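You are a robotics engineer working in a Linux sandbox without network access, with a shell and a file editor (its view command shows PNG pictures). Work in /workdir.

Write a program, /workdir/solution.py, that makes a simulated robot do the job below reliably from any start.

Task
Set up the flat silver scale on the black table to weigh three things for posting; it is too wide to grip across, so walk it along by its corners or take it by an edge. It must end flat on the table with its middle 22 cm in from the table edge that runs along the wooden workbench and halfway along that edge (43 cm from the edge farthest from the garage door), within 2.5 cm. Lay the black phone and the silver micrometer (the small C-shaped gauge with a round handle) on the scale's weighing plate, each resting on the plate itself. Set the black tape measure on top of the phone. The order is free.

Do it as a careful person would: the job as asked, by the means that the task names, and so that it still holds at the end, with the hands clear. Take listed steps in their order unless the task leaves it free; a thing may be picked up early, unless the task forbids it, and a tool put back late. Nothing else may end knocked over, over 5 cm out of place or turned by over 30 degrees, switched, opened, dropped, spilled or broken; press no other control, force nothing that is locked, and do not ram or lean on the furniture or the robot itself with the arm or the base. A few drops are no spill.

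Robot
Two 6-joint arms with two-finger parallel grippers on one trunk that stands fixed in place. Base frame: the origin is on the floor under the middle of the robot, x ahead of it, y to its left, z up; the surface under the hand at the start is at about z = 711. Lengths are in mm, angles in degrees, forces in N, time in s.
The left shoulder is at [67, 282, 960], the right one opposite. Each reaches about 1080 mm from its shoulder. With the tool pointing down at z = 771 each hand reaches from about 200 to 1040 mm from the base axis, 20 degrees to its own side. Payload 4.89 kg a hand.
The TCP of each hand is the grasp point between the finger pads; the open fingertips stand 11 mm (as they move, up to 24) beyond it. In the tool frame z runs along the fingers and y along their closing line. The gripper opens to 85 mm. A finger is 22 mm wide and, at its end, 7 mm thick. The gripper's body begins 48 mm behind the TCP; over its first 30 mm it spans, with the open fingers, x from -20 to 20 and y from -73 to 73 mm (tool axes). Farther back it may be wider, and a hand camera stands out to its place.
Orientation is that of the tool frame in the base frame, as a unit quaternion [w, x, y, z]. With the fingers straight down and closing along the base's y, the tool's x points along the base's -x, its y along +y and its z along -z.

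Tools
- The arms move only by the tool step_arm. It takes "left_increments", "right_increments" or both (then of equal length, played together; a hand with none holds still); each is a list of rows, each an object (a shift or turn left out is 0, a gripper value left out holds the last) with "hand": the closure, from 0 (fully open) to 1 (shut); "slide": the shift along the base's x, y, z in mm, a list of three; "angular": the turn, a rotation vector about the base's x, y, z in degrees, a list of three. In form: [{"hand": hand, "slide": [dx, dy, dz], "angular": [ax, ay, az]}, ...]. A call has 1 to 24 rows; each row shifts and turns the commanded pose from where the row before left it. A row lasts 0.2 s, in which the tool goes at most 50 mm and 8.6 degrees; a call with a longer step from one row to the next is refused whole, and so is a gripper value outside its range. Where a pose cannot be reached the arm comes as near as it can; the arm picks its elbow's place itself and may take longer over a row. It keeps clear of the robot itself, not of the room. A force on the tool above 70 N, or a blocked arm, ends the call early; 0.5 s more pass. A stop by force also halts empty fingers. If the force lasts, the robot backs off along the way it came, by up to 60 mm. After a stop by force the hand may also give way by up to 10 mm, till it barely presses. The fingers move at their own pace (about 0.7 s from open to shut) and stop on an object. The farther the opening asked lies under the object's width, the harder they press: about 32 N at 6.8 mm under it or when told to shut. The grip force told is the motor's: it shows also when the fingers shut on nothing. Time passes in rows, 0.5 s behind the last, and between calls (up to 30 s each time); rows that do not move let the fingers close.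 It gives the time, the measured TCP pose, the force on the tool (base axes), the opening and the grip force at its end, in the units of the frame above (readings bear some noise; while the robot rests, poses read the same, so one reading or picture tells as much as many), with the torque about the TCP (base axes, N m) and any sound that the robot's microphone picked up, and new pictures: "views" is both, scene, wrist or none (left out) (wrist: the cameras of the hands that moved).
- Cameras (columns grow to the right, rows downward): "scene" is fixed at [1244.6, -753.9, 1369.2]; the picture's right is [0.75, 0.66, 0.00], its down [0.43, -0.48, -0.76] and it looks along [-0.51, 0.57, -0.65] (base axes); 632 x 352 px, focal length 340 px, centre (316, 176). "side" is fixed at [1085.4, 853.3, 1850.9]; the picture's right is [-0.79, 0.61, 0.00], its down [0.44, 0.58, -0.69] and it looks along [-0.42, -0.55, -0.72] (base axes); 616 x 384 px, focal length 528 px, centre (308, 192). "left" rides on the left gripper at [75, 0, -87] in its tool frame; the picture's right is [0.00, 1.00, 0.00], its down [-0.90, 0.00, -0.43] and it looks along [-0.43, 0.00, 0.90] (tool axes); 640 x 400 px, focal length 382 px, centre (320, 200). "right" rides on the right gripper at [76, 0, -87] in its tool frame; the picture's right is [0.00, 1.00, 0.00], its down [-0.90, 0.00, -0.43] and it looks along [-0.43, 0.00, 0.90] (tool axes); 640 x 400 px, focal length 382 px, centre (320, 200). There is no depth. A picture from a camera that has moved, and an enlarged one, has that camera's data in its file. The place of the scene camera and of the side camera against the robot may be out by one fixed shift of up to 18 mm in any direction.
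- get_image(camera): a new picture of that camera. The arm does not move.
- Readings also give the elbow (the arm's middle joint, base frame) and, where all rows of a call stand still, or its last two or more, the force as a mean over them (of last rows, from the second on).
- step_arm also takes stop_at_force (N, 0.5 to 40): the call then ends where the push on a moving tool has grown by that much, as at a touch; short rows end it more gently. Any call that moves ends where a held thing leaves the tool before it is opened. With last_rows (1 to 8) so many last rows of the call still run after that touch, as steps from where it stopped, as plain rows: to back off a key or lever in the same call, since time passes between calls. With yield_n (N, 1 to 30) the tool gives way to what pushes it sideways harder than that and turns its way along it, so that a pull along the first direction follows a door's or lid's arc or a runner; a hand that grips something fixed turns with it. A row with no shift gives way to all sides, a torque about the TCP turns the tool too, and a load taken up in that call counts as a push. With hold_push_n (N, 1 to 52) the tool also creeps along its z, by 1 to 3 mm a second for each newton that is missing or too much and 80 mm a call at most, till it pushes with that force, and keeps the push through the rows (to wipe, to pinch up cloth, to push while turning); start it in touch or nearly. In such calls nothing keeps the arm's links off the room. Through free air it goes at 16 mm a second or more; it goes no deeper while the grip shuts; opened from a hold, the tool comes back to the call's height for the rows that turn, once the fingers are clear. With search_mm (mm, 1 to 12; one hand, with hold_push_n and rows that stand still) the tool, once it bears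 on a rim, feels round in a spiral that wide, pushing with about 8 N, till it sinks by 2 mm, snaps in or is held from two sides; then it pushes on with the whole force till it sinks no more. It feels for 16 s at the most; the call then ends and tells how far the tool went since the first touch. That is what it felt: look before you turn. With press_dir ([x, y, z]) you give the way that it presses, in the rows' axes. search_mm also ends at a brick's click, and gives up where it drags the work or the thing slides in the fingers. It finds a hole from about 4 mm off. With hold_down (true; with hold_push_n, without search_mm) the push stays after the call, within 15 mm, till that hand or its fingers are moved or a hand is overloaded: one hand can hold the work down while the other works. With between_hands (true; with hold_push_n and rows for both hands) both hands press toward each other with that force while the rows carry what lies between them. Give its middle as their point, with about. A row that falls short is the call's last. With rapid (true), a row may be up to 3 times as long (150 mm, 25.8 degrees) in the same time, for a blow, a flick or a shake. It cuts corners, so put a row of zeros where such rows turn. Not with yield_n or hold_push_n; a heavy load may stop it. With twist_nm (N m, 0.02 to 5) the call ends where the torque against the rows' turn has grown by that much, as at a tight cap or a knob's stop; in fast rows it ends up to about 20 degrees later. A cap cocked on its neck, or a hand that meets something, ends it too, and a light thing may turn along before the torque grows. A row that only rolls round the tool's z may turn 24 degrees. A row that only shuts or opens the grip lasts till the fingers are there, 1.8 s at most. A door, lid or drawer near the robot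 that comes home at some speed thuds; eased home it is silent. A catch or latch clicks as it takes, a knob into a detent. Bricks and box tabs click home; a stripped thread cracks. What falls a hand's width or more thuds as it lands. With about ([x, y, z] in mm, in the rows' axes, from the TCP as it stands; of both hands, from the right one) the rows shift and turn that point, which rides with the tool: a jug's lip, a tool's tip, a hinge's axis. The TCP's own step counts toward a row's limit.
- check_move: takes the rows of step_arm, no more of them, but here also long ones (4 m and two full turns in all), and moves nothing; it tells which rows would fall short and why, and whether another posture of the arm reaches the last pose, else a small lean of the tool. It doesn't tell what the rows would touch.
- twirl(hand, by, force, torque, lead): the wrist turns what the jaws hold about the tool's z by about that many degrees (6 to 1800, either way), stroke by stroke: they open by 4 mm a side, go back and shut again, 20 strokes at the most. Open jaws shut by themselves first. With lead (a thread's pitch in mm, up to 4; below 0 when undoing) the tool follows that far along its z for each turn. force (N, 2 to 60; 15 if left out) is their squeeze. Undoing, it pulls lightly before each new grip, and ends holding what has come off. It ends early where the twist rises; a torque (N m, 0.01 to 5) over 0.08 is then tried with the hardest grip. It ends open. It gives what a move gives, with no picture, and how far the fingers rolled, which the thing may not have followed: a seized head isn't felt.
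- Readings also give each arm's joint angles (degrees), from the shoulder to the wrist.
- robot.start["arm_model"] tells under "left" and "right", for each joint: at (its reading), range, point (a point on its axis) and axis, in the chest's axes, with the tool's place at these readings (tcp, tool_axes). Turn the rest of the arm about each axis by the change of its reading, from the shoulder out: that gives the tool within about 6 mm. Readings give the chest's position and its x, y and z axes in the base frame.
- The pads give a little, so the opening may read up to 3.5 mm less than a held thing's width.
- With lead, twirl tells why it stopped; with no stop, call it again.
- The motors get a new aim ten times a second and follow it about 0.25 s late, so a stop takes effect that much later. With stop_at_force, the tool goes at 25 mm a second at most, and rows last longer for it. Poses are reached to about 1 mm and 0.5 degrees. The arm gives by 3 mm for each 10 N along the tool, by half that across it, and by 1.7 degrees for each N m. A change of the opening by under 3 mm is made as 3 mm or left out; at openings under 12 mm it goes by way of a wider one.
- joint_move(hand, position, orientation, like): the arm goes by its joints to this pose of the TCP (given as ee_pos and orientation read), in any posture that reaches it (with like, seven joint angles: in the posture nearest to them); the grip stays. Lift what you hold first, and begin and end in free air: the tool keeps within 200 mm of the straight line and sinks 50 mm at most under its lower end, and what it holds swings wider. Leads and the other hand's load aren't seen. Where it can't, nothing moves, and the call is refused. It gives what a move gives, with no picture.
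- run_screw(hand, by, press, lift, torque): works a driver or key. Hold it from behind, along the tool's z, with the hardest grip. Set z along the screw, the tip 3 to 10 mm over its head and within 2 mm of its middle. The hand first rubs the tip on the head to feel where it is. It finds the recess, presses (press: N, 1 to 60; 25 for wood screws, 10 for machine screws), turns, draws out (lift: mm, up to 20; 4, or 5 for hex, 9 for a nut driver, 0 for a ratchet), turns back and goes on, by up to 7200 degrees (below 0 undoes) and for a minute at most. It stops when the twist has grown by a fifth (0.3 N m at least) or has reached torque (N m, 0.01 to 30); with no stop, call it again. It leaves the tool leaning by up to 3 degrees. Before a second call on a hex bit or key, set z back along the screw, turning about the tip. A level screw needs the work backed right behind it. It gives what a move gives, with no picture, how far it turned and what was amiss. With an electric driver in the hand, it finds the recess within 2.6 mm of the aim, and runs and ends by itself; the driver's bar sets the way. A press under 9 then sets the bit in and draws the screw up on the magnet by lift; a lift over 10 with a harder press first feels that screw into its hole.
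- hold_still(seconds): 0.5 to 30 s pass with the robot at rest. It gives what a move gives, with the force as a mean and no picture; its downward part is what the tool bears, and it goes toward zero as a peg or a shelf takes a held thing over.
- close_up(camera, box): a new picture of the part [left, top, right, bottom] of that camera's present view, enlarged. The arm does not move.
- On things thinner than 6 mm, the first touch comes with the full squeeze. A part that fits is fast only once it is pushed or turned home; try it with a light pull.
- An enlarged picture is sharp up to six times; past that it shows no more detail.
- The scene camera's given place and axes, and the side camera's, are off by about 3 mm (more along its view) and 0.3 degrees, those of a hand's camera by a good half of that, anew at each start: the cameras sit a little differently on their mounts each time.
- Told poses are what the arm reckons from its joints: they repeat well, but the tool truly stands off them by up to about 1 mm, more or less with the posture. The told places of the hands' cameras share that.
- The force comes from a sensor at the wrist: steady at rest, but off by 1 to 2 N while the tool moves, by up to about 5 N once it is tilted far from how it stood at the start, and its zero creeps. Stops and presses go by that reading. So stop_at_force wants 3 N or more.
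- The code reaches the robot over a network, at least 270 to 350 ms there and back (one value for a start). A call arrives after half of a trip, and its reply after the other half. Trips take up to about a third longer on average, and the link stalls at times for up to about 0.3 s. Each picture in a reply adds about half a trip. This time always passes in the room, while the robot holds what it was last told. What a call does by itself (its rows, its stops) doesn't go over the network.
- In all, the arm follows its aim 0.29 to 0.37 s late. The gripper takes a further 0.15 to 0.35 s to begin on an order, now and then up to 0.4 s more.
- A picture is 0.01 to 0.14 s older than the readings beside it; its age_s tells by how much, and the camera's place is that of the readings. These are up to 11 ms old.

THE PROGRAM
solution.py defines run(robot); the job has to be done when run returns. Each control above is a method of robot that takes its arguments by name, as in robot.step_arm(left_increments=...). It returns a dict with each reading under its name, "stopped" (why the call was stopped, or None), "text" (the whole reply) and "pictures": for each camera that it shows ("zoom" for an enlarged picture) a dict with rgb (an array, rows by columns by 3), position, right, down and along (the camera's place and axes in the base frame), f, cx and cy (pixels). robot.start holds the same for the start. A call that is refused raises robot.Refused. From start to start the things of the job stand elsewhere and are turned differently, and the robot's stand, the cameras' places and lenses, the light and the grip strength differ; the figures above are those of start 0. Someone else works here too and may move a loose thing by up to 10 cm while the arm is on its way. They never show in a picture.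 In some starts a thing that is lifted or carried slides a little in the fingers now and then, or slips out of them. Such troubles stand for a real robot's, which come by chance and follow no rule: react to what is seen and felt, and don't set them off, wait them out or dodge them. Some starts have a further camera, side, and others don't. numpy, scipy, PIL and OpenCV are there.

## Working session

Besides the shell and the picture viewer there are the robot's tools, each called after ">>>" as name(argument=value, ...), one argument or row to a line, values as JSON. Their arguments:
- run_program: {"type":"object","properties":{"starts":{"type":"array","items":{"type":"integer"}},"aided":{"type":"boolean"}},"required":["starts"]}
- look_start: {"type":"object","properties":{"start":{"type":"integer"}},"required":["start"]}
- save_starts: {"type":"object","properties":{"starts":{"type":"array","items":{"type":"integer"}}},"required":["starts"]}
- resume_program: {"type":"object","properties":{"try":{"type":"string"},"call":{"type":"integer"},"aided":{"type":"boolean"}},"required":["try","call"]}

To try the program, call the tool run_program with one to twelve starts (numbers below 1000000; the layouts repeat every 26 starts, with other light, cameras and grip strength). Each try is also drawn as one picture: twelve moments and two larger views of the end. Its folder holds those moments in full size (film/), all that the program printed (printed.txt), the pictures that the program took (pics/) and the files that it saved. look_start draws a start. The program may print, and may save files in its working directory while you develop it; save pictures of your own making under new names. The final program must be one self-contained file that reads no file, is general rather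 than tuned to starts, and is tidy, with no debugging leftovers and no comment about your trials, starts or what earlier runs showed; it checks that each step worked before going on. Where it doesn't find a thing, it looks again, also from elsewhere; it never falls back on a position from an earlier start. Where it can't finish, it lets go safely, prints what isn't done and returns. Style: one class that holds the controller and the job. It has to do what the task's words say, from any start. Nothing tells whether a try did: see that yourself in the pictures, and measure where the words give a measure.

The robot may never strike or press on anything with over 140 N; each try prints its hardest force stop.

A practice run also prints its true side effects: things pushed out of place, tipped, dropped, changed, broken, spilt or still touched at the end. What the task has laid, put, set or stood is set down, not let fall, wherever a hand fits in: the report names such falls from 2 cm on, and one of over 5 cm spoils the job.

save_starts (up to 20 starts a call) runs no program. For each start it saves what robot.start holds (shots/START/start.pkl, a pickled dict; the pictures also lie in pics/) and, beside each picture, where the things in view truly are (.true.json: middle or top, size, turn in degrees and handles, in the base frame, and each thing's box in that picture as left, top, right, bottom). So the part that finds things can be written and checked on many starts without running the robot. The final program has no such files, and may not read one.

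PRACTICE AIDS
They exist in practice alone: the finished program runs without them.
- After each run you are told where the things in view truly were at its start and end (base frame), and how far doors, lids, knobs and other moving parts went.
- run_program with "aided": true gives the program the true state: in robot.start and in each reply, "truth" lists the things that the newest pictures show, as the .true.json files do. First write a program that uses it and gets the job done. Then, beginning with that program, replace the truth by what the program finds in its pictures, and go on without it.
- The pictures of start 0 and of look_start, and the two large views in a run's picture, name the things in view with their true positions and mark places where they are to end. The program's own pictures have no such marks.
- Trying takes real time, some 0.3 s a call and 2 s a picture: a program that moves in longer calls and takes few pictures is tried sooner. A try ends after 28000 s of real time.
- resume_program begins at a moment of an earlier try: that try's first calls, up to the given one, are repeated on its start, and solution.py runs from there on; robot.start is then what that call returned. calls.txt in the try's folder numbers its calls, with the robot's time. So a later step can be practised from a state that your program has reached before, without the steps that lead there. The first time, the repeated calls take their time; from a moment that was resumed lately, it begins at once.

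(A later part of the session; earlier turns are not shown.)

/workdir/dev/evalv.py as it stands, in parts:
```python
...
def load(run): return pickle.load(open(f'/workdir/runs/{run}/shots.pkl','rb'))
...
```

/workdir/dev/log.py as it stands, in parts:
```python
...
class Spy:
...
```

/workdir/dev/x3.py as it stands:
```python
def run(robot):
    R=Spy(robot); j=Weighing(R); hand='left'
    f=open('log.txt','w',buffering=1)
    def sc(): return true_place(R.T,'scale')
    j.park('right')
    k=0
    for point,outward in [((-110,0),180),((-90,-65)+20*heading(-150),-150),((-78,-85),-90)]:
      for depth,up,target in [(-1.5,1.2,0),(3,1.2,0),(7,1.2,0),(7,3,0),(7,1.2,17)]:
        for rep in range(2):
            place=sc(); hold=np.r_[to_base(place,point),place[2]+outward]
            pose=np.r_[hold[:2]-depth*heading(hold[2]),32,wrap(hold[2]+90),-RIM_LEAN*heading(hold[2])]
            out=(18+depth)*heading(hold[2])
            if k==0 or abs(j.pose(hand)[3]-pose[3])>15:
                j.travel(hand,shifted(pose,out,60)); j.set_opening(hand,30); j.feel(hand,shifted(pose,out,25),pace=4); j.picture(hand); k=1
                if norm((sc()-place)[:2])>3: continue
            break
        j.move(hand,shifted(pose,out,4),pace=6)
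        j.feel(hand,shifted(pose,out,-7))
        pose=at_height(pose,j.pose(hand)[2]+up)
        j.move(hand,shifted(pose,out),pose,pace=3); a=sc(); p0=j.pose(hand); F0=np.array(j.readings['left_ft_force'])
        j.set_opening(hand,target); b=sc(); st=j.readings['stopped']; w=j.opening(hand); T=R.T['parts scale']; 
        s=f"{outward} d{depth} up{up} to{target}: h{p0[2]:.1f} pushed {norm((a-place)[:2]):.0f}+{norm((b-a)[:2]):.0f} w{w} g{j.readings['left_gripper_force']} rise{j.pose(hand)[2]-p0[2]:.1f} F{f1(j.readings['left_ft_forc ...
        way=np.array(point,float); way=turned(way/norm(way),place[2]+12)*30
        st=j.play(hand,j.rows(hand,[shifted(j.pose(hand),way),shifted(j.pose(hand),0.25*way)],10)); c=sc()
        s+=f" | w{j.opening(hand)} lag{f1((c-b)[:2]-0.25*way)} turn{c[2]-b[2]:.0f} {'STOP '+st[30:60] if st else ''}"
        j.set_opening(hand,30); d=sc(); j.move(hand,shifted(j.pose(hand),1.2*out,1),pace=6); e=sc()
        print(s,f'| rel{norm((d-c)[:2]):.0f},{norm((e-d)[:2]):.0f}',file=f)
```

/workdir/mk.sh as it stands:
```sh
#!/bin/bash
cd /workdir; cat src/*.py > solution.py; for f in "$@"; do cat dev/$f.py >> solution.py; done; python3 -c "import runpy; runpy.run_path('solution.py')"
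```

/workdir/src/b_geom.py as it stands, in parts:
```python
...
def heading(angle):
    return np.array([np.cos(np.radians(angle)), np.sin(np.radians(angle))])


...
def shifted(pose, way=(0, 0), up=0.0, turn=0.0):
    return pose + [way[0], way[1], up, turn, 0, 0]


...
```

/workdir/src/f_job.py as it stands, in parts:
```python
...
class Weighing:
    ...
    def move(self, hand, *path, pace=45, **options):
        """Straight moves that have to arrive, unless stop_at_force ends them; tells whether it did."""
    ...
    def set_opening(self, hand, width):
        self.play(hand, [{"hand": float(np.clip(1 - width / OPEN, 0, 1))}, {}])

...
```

>>> run_program(
  starts=[21,9],
  aided=true,
)

```text
start 21: the program ran to its end; ended at 274 s after 121 calls; force stops 0; side effects: none; picture: runs/016_start21/film.png
truly, at the start (base frame, mm): parts scale middle [790.0, 266.0, 720.0], turned 90.0 degrees; black card table top [666.0, -66.0, 711.0], turned 90.0 degrees; mobile phone middle [742.0, -64.0, 716.0], turned -37.0 degrees; parts scale pan top [772.0, 266.0, 729.0], turned 90.0 degrees; micrometer middle [455.0, 251.0, 718.0], turned 40.0 degrees; tape measure middle [543.0, -56.0, 728.0], turned 76.0 degrees; micrometer spindle middle [468.0, 240.0, 718.0], slid to 2.0 (shut 0.0, open 25.0); loom connector middle [878.0, -320.0, 802.0], turned to -1.1 degrees (shut -15.0, open 60.0); phone power key middle [736.0, -109.0, 717.0], slid to -0.0 (shut 0.0, open 1.0); micrometer thimble middle [431.0, 209.0, 720.0], turned to 1441.2 degrees (shut 0.0, open 18000.0); test supply middle [563.0, 540.0, 763.0], turned 90.0 degrees; phone volume key middle [696.0, -78.0, 717.0], slid to -0.0 (shut 0.0, open 1.0); sway bar middle [818.0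, -490.0, 757.0], turned 99.0 degrees; tape lock slide middle [569.0, -66.0, 725.0], slid to 0.0 (shut 0.0, open 6.0); tape hook middle [570.0, -48.0, 725.0], slid to -0.0 (shut 0.0, open 210.0); loom tail middle [923.0, -373.0, 800.0], turned to 0.0 degrees (shut -50.0, open 50.0)
truly, at the end (base frame, mm): parts scale middle [742.0, 254.0, 720.0], turned 84.0 degrees; black card table top [666.0, -66.0, 711.0], turned 90.0 degrees; mobile phone middle [742.0, -64.0, 716.0], turned -37.0 degrees; parts scale pan top [724.0, 256.0, 729.0], turned 84.0 degrees; micrometer middle [455.0, 251.0, 718.0], turned 40.0 degrees; tape measure middle [543.0, -56.0, 728.0], turned 76.0 degrees; tape hook middle [570.0, -48.0, 725.0], slid to -0.0 (shut 0.0, open 210.0); tape lock slide middle [569.0, -66.0, 725.0], slid to 0.0 (shut 0.0, open 6.0); micrometer spindle middle [468.0, 240.0, 718.0], slid to 2.0 (shut 0.0, open 25.0); phone volume key middle [696.0, -78.0, 717.0], slid to -0.0 (shut 0.0, open 1.0); micrometer thimble middle [431.0, 209.0, 720.0], turned to 1441.2 degrees (shut 0.0, open 18000.0); parts scale tare button middle [834.0, 299.0, 730.0], slid to -0.0 (shut 0.0, open 2.0); short bush bracket middle [377.0, -419.0, 780.0], turned to 0.0 degrees (shut 0.0, open 45.0); combination square middle [381.0, -40.0, 717.0], turned 76.0 degrees; blue bleed nipple cap middle [627.0, -470.0, 788.0], turned 99.0 degrees; far sway bar arm middle [284.0, -544.0, 753.0], turned to -0.1 degrees (shut 0.0, open 25.0)
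truly, parts that move: micrometer spindle slides from 0 (shut) to 25 (open) mm: 2 at the start, 2 to 2 on the way, 2 at the end; loom connector turns from -15 (shut) to 60 (open) degrees: -1.1 at the start, -1.1 to -1.1 on the way, -1.1 at the end; phone power key slides from 0 (shut) to 1 (open) mm: -0 at the start, -0 to -0 on the way, -0 at the end; micrometer thimble turns from 0 (shut) to 18000 (open) degrees: 1441.2 at the start, 1441.2 to 1441.2 on the way, 1441.2 at the end; phone volume key slides from 0 (shut) to 1 (open) mm: -0 at the start, -0 to -0 on the way, -0 at the end; tape lock slide slides from 0 (shut) to 6 (open) mm: 0 at the start, 0 to 0 on the way, 0 at the end; tape hook slides from 0 (shut) to 210 (open) mm: -0 at the start, -0 to -0 on the way, -0 at the end; loom tail turns from -50 (shut) to 50 (open) degrees: 0 at the start, 0 to 0 on the way, 0 at the end
MOVED scale (721 240 0 0)->(713 237 0 0) tilt 0 hand 130 w 12/85 in ['_run_code', '<module>', 'run']
  [17] MOVED scale (713 237 0 0)->(722 238 0 0) tilt 0 hand 113 w 12/85 in ['<module>', 'run', 'set_opening']
  [18] MOVED scale (722 238 0 0)->(714 236 0 0) tilt 0 hand 130 w 12/85 in ['_run_code', '<module>', 'run']
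  [24] MOVED scale (714 236 0 0)->(721 236 0 -1) tilt 1 hand 109 w 21/85 in ['<module>', 'run', 'set_opening']
  [31] MOVED scale (721 236 0 -1)->(729 235 0 -1) tilt 2 hand 110 w 19/85 in ['<module>', 'run', 'set_opening']
  [38] MOVED scale (729 235 0 -1)->(734 232 0 0) tilt 1 hand 110 w 22/85 in ['<module>', 'run', 'set_opening']
  [39] STOP stopped in row 3 (left hand): the held thing left the tool; the commanded pose is now the 
  [51] MOVED scale (734 232 0 0)->(731 229 1 0) tilt 0 hand 146 w 12/85 in ['_run_code', '<module>', 'run']
  [57] MOVED scale (731 229 1 0)->(738 235 2 0) tilt 0 hand 133 w 13/85 in ['<module>', 'run', 'set_opening']
  [58] MOVED scale (738 235 2 0)->(734 228 2 0) tilt 0 hand 149 w 12/85 in ['_run_code', '<module>', 'run']
  [64] MOVED scale (734 228 2 0)->(739 232 2 -1) tilt 1 hand 128 w 22/85 in ['<module>', 'run', 'set_opening']
  [71] MOVED scale (739 232 2 -1)->(751 240 3 0) tilt 0 hand 129 w 12/85 in ['<module>', 'run', 'set_opening']
  [72] MOVED scale (751 240 3 0)->(747 233 3 0) tilt 0 hand 151 w 12/85 in ['_run_code', '<module>', 'run']
  [78] STOP stopped in row 2 (left hand): the held thing left the tool; the commanded pose is now the 
  [78] MOVED scale (747 233 3 0)->(758 242 4 0) tilt 0 hand 128 w 13/85 in ['<module>', 'run', 'set_opening']
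  [91] MOVED scale (758 242 4 0)->(754 239 3 0) tilt 0 hand 129 w 12/85 in ['_run_code', '<module>', 'run']
  [98] MOVED scale (754 239 3 0)->(750 241 2 0) tilt 0 hand 127 w 12/85 in ['_run_code', '<module>', 'run']
  [104] MOVED scale (750 241 2 0)->(750 246 0 -1) tilt 2 hand 116 w 20/85 in ['<module>', 'run', 'set_opening']
  [110] MOVED scale (750 246 0 -1)->(746 247 -2 0) tilt 0 hand 118 w 30/85 in ['<module>', 'run', 'move']
  [111] MOVED scale (746 247 -2 0)->(747 253 -3 0) tilt 1 hand 117 w 16/85 in ['<module>', 'run', 'set_opening']
  [112] MOVED scale (747 253 -3 0)->(743 249 -4 0) tilt 0 hand 129 w 12/85 in ['_run_code', '<module>', 'run']
  [118] MOVED scale (743 249 -4 0)->(744 254 -6 0) tilt 1 hand 115 w 21/85 in ['<module>', 'run', 'set_opening']
  [119] STOP stopped in row 3 (left hand): the held thing left the tool; the commanded pose is now the

start 9: the program crashed; ended at 136 s after 60 calls; force stops 0; side effects: none; picture: runs/016_start9/film.png
truly, at the start (base frame, mm): parts scale middle [1008.0, 261.0, 720.0], turned 90.0 degrees; black card table top [666.0, -66.0, 711.0], turned 90.0 degrees; mobile phone middle [709.0, -37.0, 716.0], turned -2.0 degrees; parts scale pan top [990.0, 261.0, 729.0], turned 90.0 degrees; micrometer middle [495.0, 261.0, 718.0], turned 118.0 degrees; tape measure middle [557.0, -91.0, 728.0], turned 165.0 degrees; phone volume key middle [679.0, -75.0, 717.0], slid to -0.0 (shut 0.0, open 1.0); tape lock slide middle [567.0, -65.0, 725.0], slid to 0.0 (shut 0.0, open 6.0); phone power key middle [729.0, -77.0, 717.0], slid to -0.0 (shut 0.0, open 1.0); sway bar middle [818.0, -490.0, 757.0], turned 99.0 degrees; loom connector middle [878.0, -320.0, 802.0], turned to -1.1 degrees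 (shut -15.0, open 60.0); test supply middle [563.0, 540.0, 763.0], turned 90.0 degrees; micrometer spindle middle [509.0, 272.0, 718.0], slid to 2.0 (shut 0.0, open 25.0); yellow square head middle [388.0, -190.0, 721.0], slid to -0.0 (shut -20.0, open 301.0); micrometer thimble middle [531.0, 229.0, 720.0], turned to 1441.2 degrees (shut 0.0, open 18000.0); micrometer ratchet middle [544.0, 204.0, 721.0], turned to 0.0 degrees (shut 0.0, open 360.0)
truly, at the end (base frame, mm): parts scale middle [1039.0, 267.0, 718.0], turned 97.0 degrees; black card table top [666.0, -66.0, 711.0], turned 90.0 degrees; mobile phone middle [709.0, -37.0, 716.0], turned -2.0 degrees; parts scale pan top [1021.0, 265.0, 727.0], turned 97.0 degrees; micrometer middle [495.0, 261.0, 718.0], turned 118.0 degrees; tape measure middle [557.0, -91.0, 728.0], turned 165.0 degrees; parts scale tare button middle [1118.0, 333.0, 725.0], slid to -0.0 (shut 0.0, open 2.0); short bush bracket middle [377.0, -419.0, 780.0], turned to 0.0 degrees (shut 0.0, open 45.0); phone power key middle [729.0, -77.0, 717.0], slid to -0.0 (shut 0.0, open 1.0); caliper slider middle [953.0, -147.0, 719.0], slid to 55.0 (shut 0.0, open 150.0); dial caliper middle [971.0, -155.0, 714.0], turned 10.0 degrees; phone volume key middle [679.0, -75.0, 717.0], slid to -0.0 (shut 0.0, open 1.0); blue bleed nipple cap middle [627.0, -470.0, 788.0], turned 99.0 degrees; red test probe middle [800.0, 497.0, 722.0], turned -90.0 degrees; far sway bar arm middle [284.0, -544.0, 753.0], turned to -0.1 degrees (shut 0.0, open 25.0); micrometer thimble middle [531.0, 229.0, 720.0], turned to 1441.2 degrees (shut 0.0, open 18000.0)
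truly, parts that move: phone volume key slides from 0 (shut) to 1 (open) mm: -0 at the start, -0 to -0 on the way, -0 at the end; tape lock slide slides from 0 (shut) to 6 (open) mm: 0 at the start, 0 to 0 on the way, 0 at the end; phone power key slides from 0 (shut) to 1 (open) mm: -0 at the start, -0 to -0 on the way, -0 at the end; loom connector turns from -15 (shut) to 60 (open) degrees: -1.1 at the start, -1.1 to -1.1 on the way, -1.1 at the end; micrometer spindle slides from 0 (shut) to 25 (open) mm: 2 at the start, 2 to 2 on the way, 2 at the end; yellow square head slides from -20 (shut) to 301 (open) mm: -0 at the start, -0 to -0 on the way, -0 at the end; micrometer thimble turns from 0 (shut) to 18000 (open) degrees: 1441.2 at the start, 1441.2 to 1441.2 on the way, 1441.2 at the end; micrometer ratchet turns from 0 (shut) to 360 (open) degrees: 0 at the start, 0 to 0 on the way, 0 at the end
  [10] MOVED scale (1008 261 0 0)->(1013 261 0 0) tilt 0 hand 117 w 13/85 in ['<module>', 'run', 'set_opening']
  [11] MOVED scale (1013 261 0 0)->(1005 258 0 0) tilt 0 hand 130 w 12/85 in ['_run_code', '<module>', 'run']
  [17] MOVED scale (1005 258 0 0)->(1013 259 1 0) tilt 0 hand 113 w 14/85 in ['<module>', 'run', 'set_opening']
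  [18] MOVED scale (1013 259 1 0)->(1008 257 1 0) tilt 0 hand 128 w 11/85 in ['_run_code', '<module>', 'run']
  [24] MOVED scale (1008 257 1 0)->(1013 257 1 -1) tilt 1 hand 109 w 22/85 in ['<module>', 'run', 'set_opening']
  [30] MOVED scale (1013 257 1 -1)->(1018 256 1 0) tilt 0 hand 107 w 30/85 in ['<module>', 'run', 'move']
  [31] MOVED scale (1018 256 1 0)->(1030 257 1 -2) tilt 1 hand 111 w 12/85 in ['<module>', 'run', 'set_opening']
  [32] STOP stopped in row 5 (left hand): the held thing left the tool; the commanded pose is now the 
  [39] STOP stopped in row 4 (left hand): the held thing left the tool; the commanded pose is now the 
  [51] STOP stopped in row 5 (left hand): the held thing left the tool; the commanded pose is now the 
  [52] MOVED scale (1030 257 1 -2)->(1034 260 3 -5) tilt 2 hand 153 w 30/85 in ['<module>', 'run', 'set_opening']
  [57] MOVED scale (1034 260 3 -5)->(1038 265 4 -6) tilt 2 hand 135 w 15/85 in ['<module>', 'run', 'set_opening']
  [58] MOVED scale (1038 265 4 -6)->(1035 261 5 -5) tilt 2 hand 150 w 10/85 in ['_run_code', '<module>', 'run']
  [59] MOVED scale (1035 261 5 -5)->(1039 267 7 -6) tilt 2 hand 147 w 30/85 in ['<module>', 'run', 'set_opening']
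Traceback (most recent call last):
  File "solution.py", line 843, in run
    j.set_opening(hand,30); d=sc(); j.move(hand,shifted(j.pose(hand),1.2*out,1),pace=6); e=sc()
                                    ~~~~~~^^^^^^^^^^^^^^^^^^^^^^^^^^^^^^^^^^^^^^^^^^^^^
  File "solution.py", line 377, in move
    raise RuntimeError(f"the {hand} hand did not arrive: {stopped or 'out of reach'}")
RuntimeError: the left hand did not arrive: out of reach
```

```bash
cd /workdir && cat runs/016_*/log.txt
```

```text
180 d-1.5 up1.2 to0: h31.3 pushed 0+6 w12.5 g43.9 rise1.3 F(-1.6 0.2 2.9) z720.0  | w12.0 lag(-0.7 -1.4) turn0  | rel0,0
180 d3 up1.2 to0: h31.6 pushed 0+9 w12.5 g43.7 rise1.0 F(-3.0 -0.2 2.1) z720.0  | w12.5 lag(-0.7 -0.4) turn0  | rel0,0
180 d7 up1.2 to0: h31.3 pushed 1+6 w20.8 g43.9 rise2.5 F(-1.3 0.2 4.0) z722.0  | w11.5 lag(7.3 -0.4) turn0  | rel1,0
180 d7 up3 to0: h33.1 pushed 2+6 w18.8 g44.2 rise2.0 F(-2.2 -0.1 4.0) z722.0  | w11.5 lag(6.3 -0.4) turn0  | rel0,0
180 d7 up1.2 to17: h31.2 pushed 2+4 w22.0 g23.1 rise1.6 F(-1.2 0.4 2.8) z722.0  | w16.5 lag(5.3 1.6) turn1 STOP the held thing left the tool;  | rel0,0
-150 d-1.5 up1.2 to0: h31.5 pushed 0+5 w12.0 g43.6 rise1.4 F(-2.4 -1.9 2.2) z720.0  | w12.0 lag(0.0 -0.4) turn0  | rel0,0
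-150 d3 up1.2 to0: h31.4 pushed 0+9 w12.8 g43.8 rise1.1 F(-2.7 -2.0 2.0) z720.0  | w12.5 lag(1.0 -1.4) turn0  | rel1,0
-150 d7 up1.2 to0: h30.7 pushed 2+4 w21.5 g43.2 rise2.5 F(-0.3 -1.0 2.2) z722.0  | w12.5 lag(5.9 4.7) turn1  | rel0,0
-150 d7 up3 to0: h33.1 pushed 3+11 w12.0 g44.3 rise0.5 F(0.2 0.1 1.9) z720.0  | w11.5 lag(0.8 -1.3) turn0  | rel0,0
-150 d7 up1.2 to17: h30.8 pushed 1+13 w12.8 g23.1 rise1.9 F(0.8 -1.1 1.8) z720.0 STOP the held thing left the tool;  | w16.8 lag(4.8 5.7) turn0  | rel0,0
-90 d-1.5 up1.2 to0: h31.0 pushed 0+4 w12.5 g43.3 rise1.7 F(-1.2 -4.0 3.0) z720.0  | w12.0 lag(-0.6 -0.3) turn0  | rel0,0
-90 d3 up1.2 to0: h31.3 pushed 0+4 w18.5 g44.2 rise2.2 F(0.1 -2.9 3.6) z721.0  | w11.5 lag(-0.5 4.7) turn0  | rel0,0
-90 d7 up1.2 to0: h31.0 pushed 2+3 w20.0 g43.0 rise2.6 F(1.7 -2.3 5.0) z722.0  | w12.5 lag(0.6 5.6) turn-1  | rel0,0
-90 d7 up3 to0: h32.4 pushed 2+6 w16.0 g43.3 rise2.0 F(0.2 -3.1 3.6) z721.0  | w11.5 lag(-0.1 2.4) turn-1  | rel0,0
-90 d7 up1.2 to17: h30.9 pushed 1+4 w21.2 g19.9 rise0.4 F(0.7 -0.9 1.6) z721.0  | w13.5 lag(2.3 5.2) turn0 STOP the held thing left the tool;  | rel1,0
180 d-1.5 up1.2 to0: h31.9 pushed 0+5 w12.8 g29.3 rise1.1 F(-2.6 -0.2 2.4) z720.0  | w12.5 lag(-0.7 -1.4) turn0  | rel0,0
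180 d3 up1.2 to0: h31.7 pushed 0+8 w13.5 g30.1 rise0.9 F(-3.8 -1.2 2.4) z720.0  | w11.2 lag(2.3 -0.4) turn0  | rel0,0
180 d7 up1.2 to0: h31.4 pushed 2+3 w22.0 g29.5 rise2.0 F(-2.1 -0.1 4.3) z722.0  | w11.5 lag(9.3 -0.3) turn0  | rel0,0
180 d7 up3 to0: h33.0 pushed 3+12 w12.0 g29.7 rise1.4 F(-1.0 1.0 1.0) z720.0  | w0.0 lag(4.3 2.7) turn-1 STOP the held thing left the tool;  | rel0,0
180 d7 up1.2 to17: h30.9 pushed 1+4 w22.8 g25.8 rise3.0 F(0.3 1.2 2.0) z721.0  | w16.8 lag(6.3 0.6) turn0 STOP the held thing left the tool;  | rel0,0
-150 d-1.5 up1.2 to0: h31.5 pushed 0+1 w17.2 g29.8 rise2.5 F(-3.0 0.3 3.8) z720.0  | w0.0 lag(3.1 4.5) turn2 STOP the held thing left the tool;  | rel6,0
```

```bash
cd /workdir && python3 - <<'EOF'
s=open('dev/x3.py').read()
s=s.replace("R=Spy(robot);","sys.stdout=open('spy.txt','w'); R=Spy(robot);")
s=s.replace("[((-110,0),180),((-90,-65)+20*heading(-150),-150),((-78,-85),-90)]","[((-110,-60),180)]")
s=s.replace("[(-1.5,1.2,0),(3,1.2,0),(7,1.2,0),(7,3,0),(7,1.2,17)]","[(d,u,o) for d in (-1.5,-4,-6.5,-9) for u,o in ((1.2,30),(2.4,30),(1.2,18))]")
s=s.replace("j.move(hand,shifted(pose,out),pose,pace=3); a=sc()","j.move(hand,shifted(pose,out),pose,pace=3); j.set_opening(hand,target) if target<30 else 0; st0=j.readings['stopped']; a=sc()")
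s=s.replace("j.set_opening(hand,target); b=sc(); st=j.readings['stopped']","j.set_opening(hand,0); b=sc(); st=st0 or j.readings['stopped']")
s=s.replace("place[2]+12)*30","place[2]+9*(1 if place[2]<0 else -1))*40").replace("0.25*way","0.15*way")
open('dev/x3.py','w').write(s)
EOF
./mk.sh log x3
```

```text
(no output)
```

>>> run_program(
  starts=[21,14],
  aided=true,
)

```text
start 21: the program ran to its end; ended at 201 s after 94 calls; force stops 1, the hardest at 70 N; side effects: none; picture: runs/017_start21/film.png
truly, at the start (base frame, mm): parts scale middle [790.0, 266.0, 720.0], turned 90.0 degrees; black card table top [666.0, -66.0, 711.0], turned 90.0 degrees; mobile phone middle [742.0, -64.0, 716.0], turned -37.0 degrees; parts scale pan top [772.0, 266.0, 729.0], turned 90.0 degrees; micrometer middle [455.0, 251.0, 718.0], turned 40.0 degrees; tape measure middle [543.0, -56.0, 728.0], turned 76.0 degrees; micrometer spindle middle [468.0, 240.0, 718.0], slid to 2.0 (shut 0.0, open 25.0); loom connector middle [878.0, -320.0, 802.0], turned to -1.1 degrees (shut -15.0, open 60.0); phone power key middle [736.0, -109.0, 717.0], slid to -0.0 (shut 0.0, open 1.0); micrometer thimble middle [431.0, 209.0, 720.0], turned to 1441.2 degrees (shut 0.0, open 18000.0); test supply middle [563.0, 540.0, 763.0], turned 90.0 degrees; phone volume key middle [696.0, -78.0, 717.0], slid to -0.0 (shut 0.0, open 1.0); sway bar middle [818.0, -490.0, 757.0], turned 99.0 degrees; tape lock slide middle [569.0, -66.0, 725.0], slid to 0.0 (shut 0.0, open 6.0); tape hook middle [570.0, -48.0, 725.0], slid to -0.0 (shut 0.0, open 210.0); loom tail middle [923.0, -373.0, 800.0], turned to 0.0 degrees (shut -50.0, open 50.0)
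truly, at the end (base frame, mm): parts scale middle [780.0, 225.0, 720.0], turned 88.0 degrees; black card table top [666.0, -66.0, 711.0], turned 90.0 degrees; mobile phone middle [742.0, -64.0, 716.0], turned -37.0 degrees; parts scale pan top [762.0, 226.0, 729.0], turned 88.0 degrees; micrometer middle [455.0, 251.0, 718.0], turned 40.0 degrees; tape measure middle [543.0, -56.0, 728.0], turned 76.0 degrees; micrometer spindle middle [468.0, 240.0, 718.0], slid to 2.0 (shut 0.0, open 25.0); micrometer thimble middle [431.0, 209.0, 720.0], turned to 1441.2 degrees (shut 0.0, open 18000.0); tape hook middle [570.0, -48.0, 725.0], slid to -0.0 (shut 0.0, open 210.0); tape lock slide middle [569.0, -66.0, 725.0], slid to 0.0 (shut 0.0, open 6.0); phone volume key middle [696.0, -78.0, 717.0], slid to -0.0 (shut 0.0, open 1.0); parts scale tare button middle [868.0, 278.0, 730.0], slid to -0.0 (shut 0.0, open 2.0); short bush bracket middle [377.0, -419.0, 780.0], turned to 0.0 degrees (shut 0.0, open 45.0); combination square middle [381.0, -40.0, 717.0], turned 76.0 degrees; blue bleed nipple cap middle [627.0, -470.0, 788.0], turned 99.0 degrees; far sway bar arm middle [284.0, -544.0, 753.0], turned to -0.1 degrees (shut 0.0, open 25.0)
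truly, parts that move: micrometer spindle slides from 0 (shut) to 25 (open) mm: 2 at the start, 2 to 2 on the way, 2 at the end; loom connector turns from -15 (shut) to 60 (open) degrees: -1.1 at the start, -1.1 to -1.1 on the way, -1.1 at the end; phone power key slides from 0 (shut) to 1 (open) mm: -0 at the start, -0 to -0 on the way, -0 at the end; micrometer thimble turns from 0 (shut) to 18000 (open) degrees: 1441.2 at the start, 1441.2 to 1441.2 on the way, 1441.2 at the end; phone volume key slides from 0 (shut) to 1 (open) mm: -0 at the start, -0 to -0 on the way, -0 at the end; tape lock slide slides from 0 (shut) to 6 (open) mm: 0 at the start, 0 to 0 on the way, 0 at the end; tape hook slides from 0 (shut) to 210 (open) mm: -0 at the start, -0 to -0 on the way, -0 at the end; loom tail turns from -50 (shut) to 50 (open) degrees: 0 at the start, 0 to 0 on the way, 0 at the end

start 14: the program ran to its end; ended at 193 s after 94 calls; force stops 0; side effects: none; picture: runs/017_start14/film.png
truly, at the start (base frame, mm): parts scale middle [927.0, 205.0, 720.0], turned 90.0 degrees; black card table top [716.0, -66.0, 711.0], turned 90.0 degrees; mobile phone middle [628.0, -41.0, 716.0], turned -15.0 degrees; parts scale pan top [909.0, 205.0, 729.0], turned 90.0 degrees; micrometer middle [445.0, 313.0, 718.0], turned 50.0 degrees; tape measure middle [562.0, -149.0, 728.0], turned -165.0 degrees; phone power key middle [639.0, -85.0, 717.0], slid to -0.0 (shut 0.0, open 1.0); phone volume key middle [591.0, -71.0, 717.0], slid to -0.0 (shut 0.0, open 1.0); tape lock slide middle [558.0, -121.0, 725.0], slid to 0.0 (shut 0.0, open 6.0); micrometer spindle middle [460.0, 304.0, 718.0], slid to 2.0 (shut 0.0, open 25.0); test supply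 middle [613.0, 540.0, 763.0], turned 90.0 degrees; micrometer thimble middle [429.0, 267.0, 720.0], turned to 1441.2 degrees (shut 0.0, open 18000.0); micrometer ratchet middle [411.0, 246.0, 721.0], turned to 0.0 degrees (shut 0.0, open 360.0); combination square middle [431.0, -40.0, 717.0], turned 76.0 degrees; yellow square head middle [438.0, -190.0, 721.0], slid to -0.0 (shut -20.0, open 301.0); square lock nut middle [429.0, -179.0, 724.0], turned to 180.0 degrees (shut 0.0, open 180.0)
truly, at the end (base frame, mm): parts scale middle [891.0, 171.0, 720.0], turned 90.0 degrees; black card table top [716.0, -66.0, 711.0], turned 90.0 degrees; mobile phone middle [628.0, -41.0, 716.0], turned -15.0 degrees; parts scale pan top [873.0, 171.0, 729.0], turned 90.0 degrees; micrometer middle [445.0, 313.0, 718.0], turned 50.0 degrees; tape measure middle [562.0, -149.0, 728.0], turned -165.0 degrees; phone power key middle [639.0, -85.0, 717.0], slid to -0.0 (shut 0.0, open 1.0); parts scale tare button middle [977.0, 226.0, 730.0], slid to -0.0 (shut 0.0, open 2.0); phone volume key middle [591.0, -71.0, 717.0], slid to -0.0 (shut 0.0, open 1.0); short bush bracket middle [427.0, -419.0, 780.0], turned to 0.0 degrees (shut 0.0, open 45.0); tape lock slide middle [558.0, -121.0, 725.0], slid to 0.0 (shut 0.0, open 6.0); tape hook middle [542.0, -130.0, 725.0], slid to -0.0 (shut 0.0, open 210.0); far sway bar arm middle [334.0, -544.0, 753.0], turned to -0.1 degrees (shut 0.0, open 25.0); caliper slider middle [1003.0, -147.0, 719.0], slid to 55.0 (shut 0.0, open 150.0); dial caliper middle [1021.0, -155.0, 714.0], turned 10.0 degrees; micrometer spindle middle [460.0, 304.0, 718.0], slid to 2.0 (shut 0.0, open 25.0)
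truly, parts that move: phone power key slides from 0 (shut) to 1 (open) mm: -0 at the start, -0 to -0 on the way, -0 at the end; phone volume key slides from 0 (shut) to 1 (open) mm: -0 at the start, -0 to -0 on the way, -0 at the end; tape lock slide slides from 0 (shut) to 6 (open) mm: 0 at the start, 0 to 0 on the way, 0 at the end; micrometer spindle slides from 0 (shut) to 25 (open) mm: 2 at the start, 2 to 2 on the way, 2 at the end; micrometer thimble turns from 0 (shut) to 18000 (open) degrees: 1441.2 at the start, 1441.2 to 1441.2 on the way, 1441.2 at the end; micrometer ratchet turns from 0 (shut) to 360 (open) degrees: 0 at the start, 0 to 0 on the way, 0 at the end; yellow square head slides from -20 (shut) to 301 (open) mm: -0 at the start, -0 to -0 on the way, -0 at the end; square lock nut turns from 0 (shut) to 180 (open) degrees: 180 at the start, 180 to 180 on the way, 180 at the end
```

```bash
cd /workdir && cat runs/017_*/log.txt | sed 's/STOP the held thing left the tool;/LOST/g'; grep -h "left_gripper_force" -r runs/017_start14/calls.txt | head -2; python3 - <<'EOF'
import pickle,glob
for f in sorted(glob.glob('runs/01[45]*/track.pkl')):
    T=pickle.load(open(f,'rb')); print(f[5:17],max(r['left_gripper_force'] for _,_,r,_ in T),max(r['right_gripper_force'] for _,_,r,_ in T),end=' | ')
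EOF
```

```text
180 d-1.5 up1.2 to30: h31.8 pushed 0+4 w12.5 g28.2 rise1.2 F(-3.6 -0.7 1.7) z720.0  | w11.9 lag(0.7 -2.0) turn-1  | rel0,0
180 d-1.5 up2.4 to30: h33.1 pushed 0+4 w13.2 g29.3 rise-0.1 F(-3.5 -0.3 1.0) z720.0  | w12.5 lag(1.7 -1.0) turn-1  | rel0,0
180 d-1.5 up1.2 to18: h31.8 pushed 1+4 w12.9 g28.3 rise1.1 F(-1.6 0.2 1.8) z720.0  | w12.5 lag(-0.3 -2.0) turn-1  | rel0,0
180 d-4 up1.2 to30: h32.2 pushed 0+2 w12.9 g28.9 rise0.8 F(-2.5 0.2 2.2) z720.0  | w12.5 lag(0.7 -1.0) turn-1  | rel0,0
180 d-4 up2.4 to30: h33.2 pushed 0+3 w11.9 g28.7 rise0.0 F(-2.4 -0.9 0.0) z720.0  | w11.6 lag(0.7 -1.0) turn-1  | rel0,0
180 d-4 up1.2 to18: h31.7 pushed 0+2 w12.9 g28.6 rise1.1 F(-2.7 0.0 1.5) z720.0  | w12.5 lag(-0.3 -1.0) turn-1  | rel0,0
180 d-6.5 up1.2 to30: h31.7 pushed 0+0 w12.5 g28.5 rise1.4 F(-2.2 0.6 2.1) z720.0  | w11.9 lag(-0.3 -2.0) turn0  | rel0,0
180 d-6.5 up2.4 to30: h32.5 pushed 0+1 w12.9 g28.2 rise0.5 F(-0.3 0.2 -0.2) z720.0  | w12.5 lag(-0.3 0.0) turn0  | rel0,0
180 d-6.5 up1.2 to18: h31.7 pushed 0+1 w12.5 g28.9 rise1.1 F(-3.1 0.0 2.2) z720.0  | w11.9 lag(-0.3 -1.0) turn0  | rel0,0
180 d-9 up1.2 to30: h31.7 pushed 0+0 w11.6 g28.5 rise1.5 F(1.8 0.4 3.0) z720.0  | w11.6 lag(-2.3 -2.0) turn-1  | rel0,0
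180 d-9 up2.4 to30: h33.3 pushed 0+4 w0.0 g22.7 rise0.9 F(-5.1 -0.8 2.5) z720.0  | w0.0 lag(6.8 4.6) turn1  | rel0,0
180 d-9 up1.2 to18: h32.2 pushed 0+0 w11.9 g29.2 rise0.7 F(1.0 0.2 2.4) z720.0  | w11.9 lag(-1.4 -1.9) turn-1  | rel0,0
180 d-1.5 up1.2 to30: h31.7 pushed 0+5 w12.8 g43.4 rise1.0 F(-3.5 -0.2 1.4) z720.0  | w12.5 lag(-0.3 -2.0) turn0  | rel0,0
180 d-1.5 up2.4 to30: h32.7 pushed 0+6 w12.0 g44.1 rise0.4 F(-3.0 -0.3 0.3) z720.0  | w11.5 lag(0.7 -1.0) turn0  | rel0,0
180 d-1.5 up1.2 to18: h31.6 pushed 2+4 w12.0 g43.8 rise1.2 F(1.5 1.1 1.5) z720.0  | w11.5 lag(0.7 -2.0) turn-1  | rel0,0
180 d-4 up1.2 to30: h31.6 pushed 0+3 w11.2 g43.4 rise1.1 F(0.5 -0.3 0.8) z720.0 STOP the force on the tool passed i | w11.2 lag(0.7 -1.0) turn0  | rel0,0
180 d-4 up2.4 to30: h32.7 pushed 0+2 w12.5 g43.9 rise0.6 F(-2.9 -0.2 0.0) z720.0  | w12.0 lag(0.7 -1.0) turn0  | rel0,0
180 d-4 up1.2 to18: h31.9 pushed 0+3 w12.0 g44.3 rise0.8 F(-2.8 0.0 0.7) z720.0  | w11.5 lag(0.7 -1.0) turn0  | rel0,0
180 d-6.5 up1.2 to30: h31.6 pushed 0+0 w12.0 g43.6 rise1.3 F(-1.4 0.1 2.1) z720.0  | w11.5 lag(0.8 -3.4) turn-1  | rel0,0
180 d-6.5 up2.4 to30: h32.7 pushed 0+0 w12.0 g43.9 rise-0.1 F(-2.9 0.1 0.1) z720.0  | w11.5 lag(0.9 -2.5) turn0  | rel1,0
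180 d-6.5 up1.2 to18: h31.3 pushed 1+1 w12.0 g43.3 rise1.2 F(-3.1 1.0 2.0) z720.0  | w12.0 lag(-0.1 -3.6) turn-1  | rel0,0
180 d-9 up1.2 to30: h31.5 pushed 0+0 w12.0 g43.8 rise1.6 F(-0.4 1.0 3.0) z720.0  | w11.5 lag(-2.1 -2.6) turn-1  | rel1,0
180 d-9 up2.4 to30: h32.5 pushed 0+7 w0.0 g35.4 rise0.4 F(-0.4 -0.2 -0.3) z720.0 LOST  | w0.0 lag(5.0 3.3) turn0  | rel0,0
180 d-9 up1.2 to18: h31.6 pushed 0+7 w0.0 g34.6 rise0.1 F(-0.4 0.0 -0.6) z720.0 LOST  | w0.0 lag(4.9 3.4) turn0  | rel1,0
014_start1/t 29.3 29.1 | 014_start13/ 21.3 0.3 | 015_start11/ 43.1 43.3 | 015_start12/ 30.1 30.3 | 015_start15/ 35.2 35.2 | 015_start2/t 35.0 35.7 | 015_start21/ 43.8 44.8 | 015_start3/t 29.0 29.2 | 015_start7/t 34.9 35.6 | 015_start8/t 44.1 44.1 | 
```

```bash
cd /workdir && ls && wc -l src/* && cat mk.sh && cat src/a_head.py src/b_geom.py src/c_shapes.py
```

```text
dev
ev.sh
mk.sh
mont.py
old
pics
runs
shm.py
shots
solution.py
src
start0
tab.py
   13 src/a_head.py
   73 src/b_geom.py
   89 src/c_shapes.py
  132 src/d_vision.py
  429 src/f_job.py
  736 total
#!/bin/bash
cd /workdir; cat src/*.py > solution.py; for f in "$@"; do cat dev/$f.py >> solution.py; done; python3 -c "import runpy; runpy.run_path('solution.py')"
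"""Set up the parts scale and load it with the phone, the micrometer and the tape measure.

Lengths are in mm, angles in degrees, forces in N. Heights count from the table top.
A thing's place is [x, y, yaw, height of what it rests on].
A hand's pose is [x, y, height, yaw, lean along x, lean along y].
"""
import cv2
import numpy as np
from numpy.linalg import norm
from scipy import fft
from scipy.spatial.transform import Rotation

TABLE_Z = 711.0


# ------------------------------------------------------------------ geometry

def heading(angle):
    return np.array([np.cos(np.radians(angle)), np.sin(np.radians(angle))])


def bearing(vector):
    return np.degrees(np.arctan2(vector[1], vector[0]))


def wrap(angle, middle=0.0):
    return (angle - middle + 180) % 360 - 180 + middle


def turned(points, angle):
    c, s = heading(angle)
    return np.asarray(points, float) @ np.array([[c, s], [-s, c]])


def to_base(place, points):
    return turned(points, place[2]) + place[:2]


def arc(x, y, radius, first, last):
    angles = np.linspace(first, last, int(abs(last - first)) // 15 + 1)
    return [(x, y) + radius * heading(a) for a in angles]


def oblong(half_x, half_y, radius=0.0, x=0.0, y=0.0):
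    """Closed anticlockwise outline of a rectangle with rounded corners."""
    points = []
    for k, (sx, sy) in enumerate([(1, 1), (-1, 1), (-1, -1), (1, -1)]):
        points += arc(x + sx * (half_x - radius), y + sy * (half_y - radius), radius, 90 * k, 90 * k + 90)
    return np.array(points + points[:1])


def hull(points):
    return cv2.convexHull(np.array(points, np.float32))[:, 0]


def swept(polygon, way):
    return hull(np.r_[polygon, polygon + way])


def depth_in(polygon, point):
    """How far inside a convex polygon a point lies, below 0 outside."""
    return cv2.pointPolygonTest(hull(polygon), (float(point[0]), float(point[1])), True)


def gap(one, other):
    """Distance between two convex polygons, below 0 where they overlap."""
    return -depth_in((hull(one)[:, None] - hull(other)).reshape(-1, 2), (0, 0))


def tool_axes(pose):
    """Fingers down, the camera looking along the yaw, then tipped so that the fingers point along the lean."""
    tip = Rotation.from_rotvec([pose[5], -pose[4], 0], degrees=True)
    return (tip * Rotation.from_euler("z", pose[3], degrees=True)).as_matrix() @ np.diag([-1.0, 1, -1])


def shifted(pose, way=(0, 0), up=0.0, turn=0.0):
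    return pose + [way[0], way[1], up, turn, 0, 0]


def at_height(pose, height):
    return shifted(pose, up=height - pose[2])


def fingertip(opening):
    """How far the fingertips stand beyond the TCP; they swing on links 57 mm long."""
    return np.sqrt(57.0 ** 2 - (opening / 2 - 5) ** 2) - 32.9


# ------------------------------------------------------------------ the things, each in its own frame

def edge(points, height, side, spacing, weight=1.0):
    """Samples along a line as rows of x, y, height, tangent x, tangent y, side, weight.

    side is 1 where the line's left is the lighter, -1 where it is the darker, 0 where either may be.
    """
    points = np.array(points, float)
    run = np.r_[0, np.cumsum(norm(np.diff(points, axis=0), axis=1))]
    stops = np.linspace(0, run[-1], max(1, round(run[-1] / spacing)) + 1)
    ends = np.stack([np.interp(stops, run, points[:, k]) for k in (0, 1)], 1)
    tangent = np.diff(ends, axis=0)
    tangent /= norm(tangent, axis=1, keepdims=True)
    ones = np.ones((len(tangent), 1))
    return np.hstack([(ends[1:] + ends[:-1]) / 2, height * ones, tangent, side * ones, weight * ones])


def table_edges():
    """x points away from the garage door, y toward the workbench, whose edge stands for the dark gap before it."""
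    rim = (arc(-350, 350, 80, 90, 180) + arc(-350, -350, 80, 180, 270)
           + arc(350, -350, 80, 270, 360) + arc(350, 350, 80, 0, 60))
    return np.vstack([edge(rim, 0, -1, 8), edge([(-280, 440), (430, 440)], 0, 1, 8)])


def scale_edges(on_plate):
    """x points toward the display and the tare key."""
    return np.vstack([edge(oblong(109.6, 84.6, 20), 16.5, 1, 4),
                      edge(oblong(12, 30, x=86.5), 18, 0, 4, 0.7),
                      edge(arc(86, 55, 9, 0, 360), 20, -1, 3)])


def phone_edges(on_plate):
    """On the table the screen stands out against its frame, on the plate the whole body against the plate."""
    if on_plate:
        return edge(oblong(78.3, 37.9, 13), 7, -1, 3)
    return np.vstack([edge(oblong(75, 34.7, 10), 10.5, -1, 3), edge(oblong(78.3, 37.9, 13), 9.5, 0, 3, 0.6)])


def micrometer_edges(on_plate):
    """x runs from the handle to the anvil, y from the spindle to the bow with its black label."""
    side = 0 if on_plate else 1
    frame = [(-9.8, -23), (1.3, -23), (1.5, -4.6), (6.7, 4), (18.3, 8), (30.7, 4), (35.5, -5.6), (36.2, -22),
             (48.8, -22), (49.5, -2.6), (41.3, 16), (19.7, 23.7), (-1.2, 17), (-9.8, -1.6), (-9.8, -10)]
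    label = [(3.3, 14), (6, 8.3), (19.7, 11), (35, 7), (38.8, 13), (19.7, 21.2), (3.3, 14)]
    lines = [edge(frame, 11.5, side, 2.5), edge(label, 11.5, -1, 2.5, 2 if on_plate else 0.5),
             edge([(-80.5, -12), (-80.5, -22)], 10, side, 2.5)]
    for x0, x1, radius, height in [(3, 28, 3, 7), (-25, -11, 6.7, 8), (-66, -30, 8.7, 9), (-80, -70, 6.3, 10)]:
        lines += [edge([(x0, -17 - radius), (x1, -17 - radius)], height, side, 2.5),
                  edge([(x1, -17 + radius), (x0, -17 + radius)], height, side, 2.5)]
    return np.vstack(lines)


def tape_edges(on_plate):
    """The belt clip lies along x; the lock and the hook are on the flat -y side."""
    case = arc(1, -1, 26.7, 0, 180) + arc(-21.5, -23, 4, 180, 270) + arc(24.5, -23, 4, 270, 360) + [(27.7, -1)]
    clip = [(-20, -9.2), (22.8, -8.4), (22.8, 7), (-20, 7.6), (-20, -9.2)]
    slot = [(-8, -3.8), (12.5, -2.6), (12.5, 1), (-8, 2)]
    return np.vstack([edge(case, 26, 0, 2.5), edge(clip, 32, 1, 2), edge(slot, 32, -1, 2, 0.7),
                      edge(arc(-1, -1, 21.3, 30, 150), 28.5, 0, 2.5, 0.6),
                      edge(arc(-1, -1, 21.3, 210, 330), 28.5, 0, 2.5, 0.6),
                      edge([(30.4, -32), (30.4, -20)], 20, 0, 2), edge([(18, -29.3), (28, -29.3)], 20, 0, 2)])


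# edges: what a camera sees of it; match: how well they must fit; outline and top: the room that it takes;
# grip: the point between the fingers; closing: their line; width: what they shut on; tips: their height on it.
THINGS = {
    "scale": dict(edges=scale_edges, match=0.45, outline=oblong(110, 85, 20), top=18),
    "phone": dict(edges=phone_edges, match=0.40, outline=oblong(78.5, 39, 13, y=-1), top=11,
                  grip=(-2.1, 0), closing=90, width=76, tips=1.5),
    "micrometer": dict(edges=micrometer_edges, match=0.40, top=18,
                       outline=[(-81, -24), (-66, -26), (49, -23), (50, -2), (42, 16), (20, 24), (-2, 17), (-81, -10)],
                       grip=(19.8, 4.5), closing=0, width=59, tips=1.5),
    "tape": dict(edges=tape_edges, match=0.38, outline=oblong(28, 29, 4, 2, -3), top=33,
                 grip=(1, -3), closing=0, width=55, tips=6),
}
LOOSE = ("phone", "micrometer", "tape")
PHONE_KEYS = [(-39.5, -16.3), (12, 31)]  # spans along x, on the -y side; the grip lies between them

# Points of the plate's rim, with their outward direction, that are clear of the display and the tare key.
RIM_HOLDS = ([((-110, y), 180) for y in range(-54, 55, 6)]
             + [((x, side * 85), side * 90) for x in range(-78, 43, 6) for side in (-1, 1)]
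             + [((110, y), 0) for y in range(-54, 19, 6)]
             + [((-90, side * 65) + 20 * heading(side * a), side * a) for a in (120, 135, 150) for side in (-1, 1)])


def footprint(name, place):
    return to_base(place, THINGS[name]["outline"])
```

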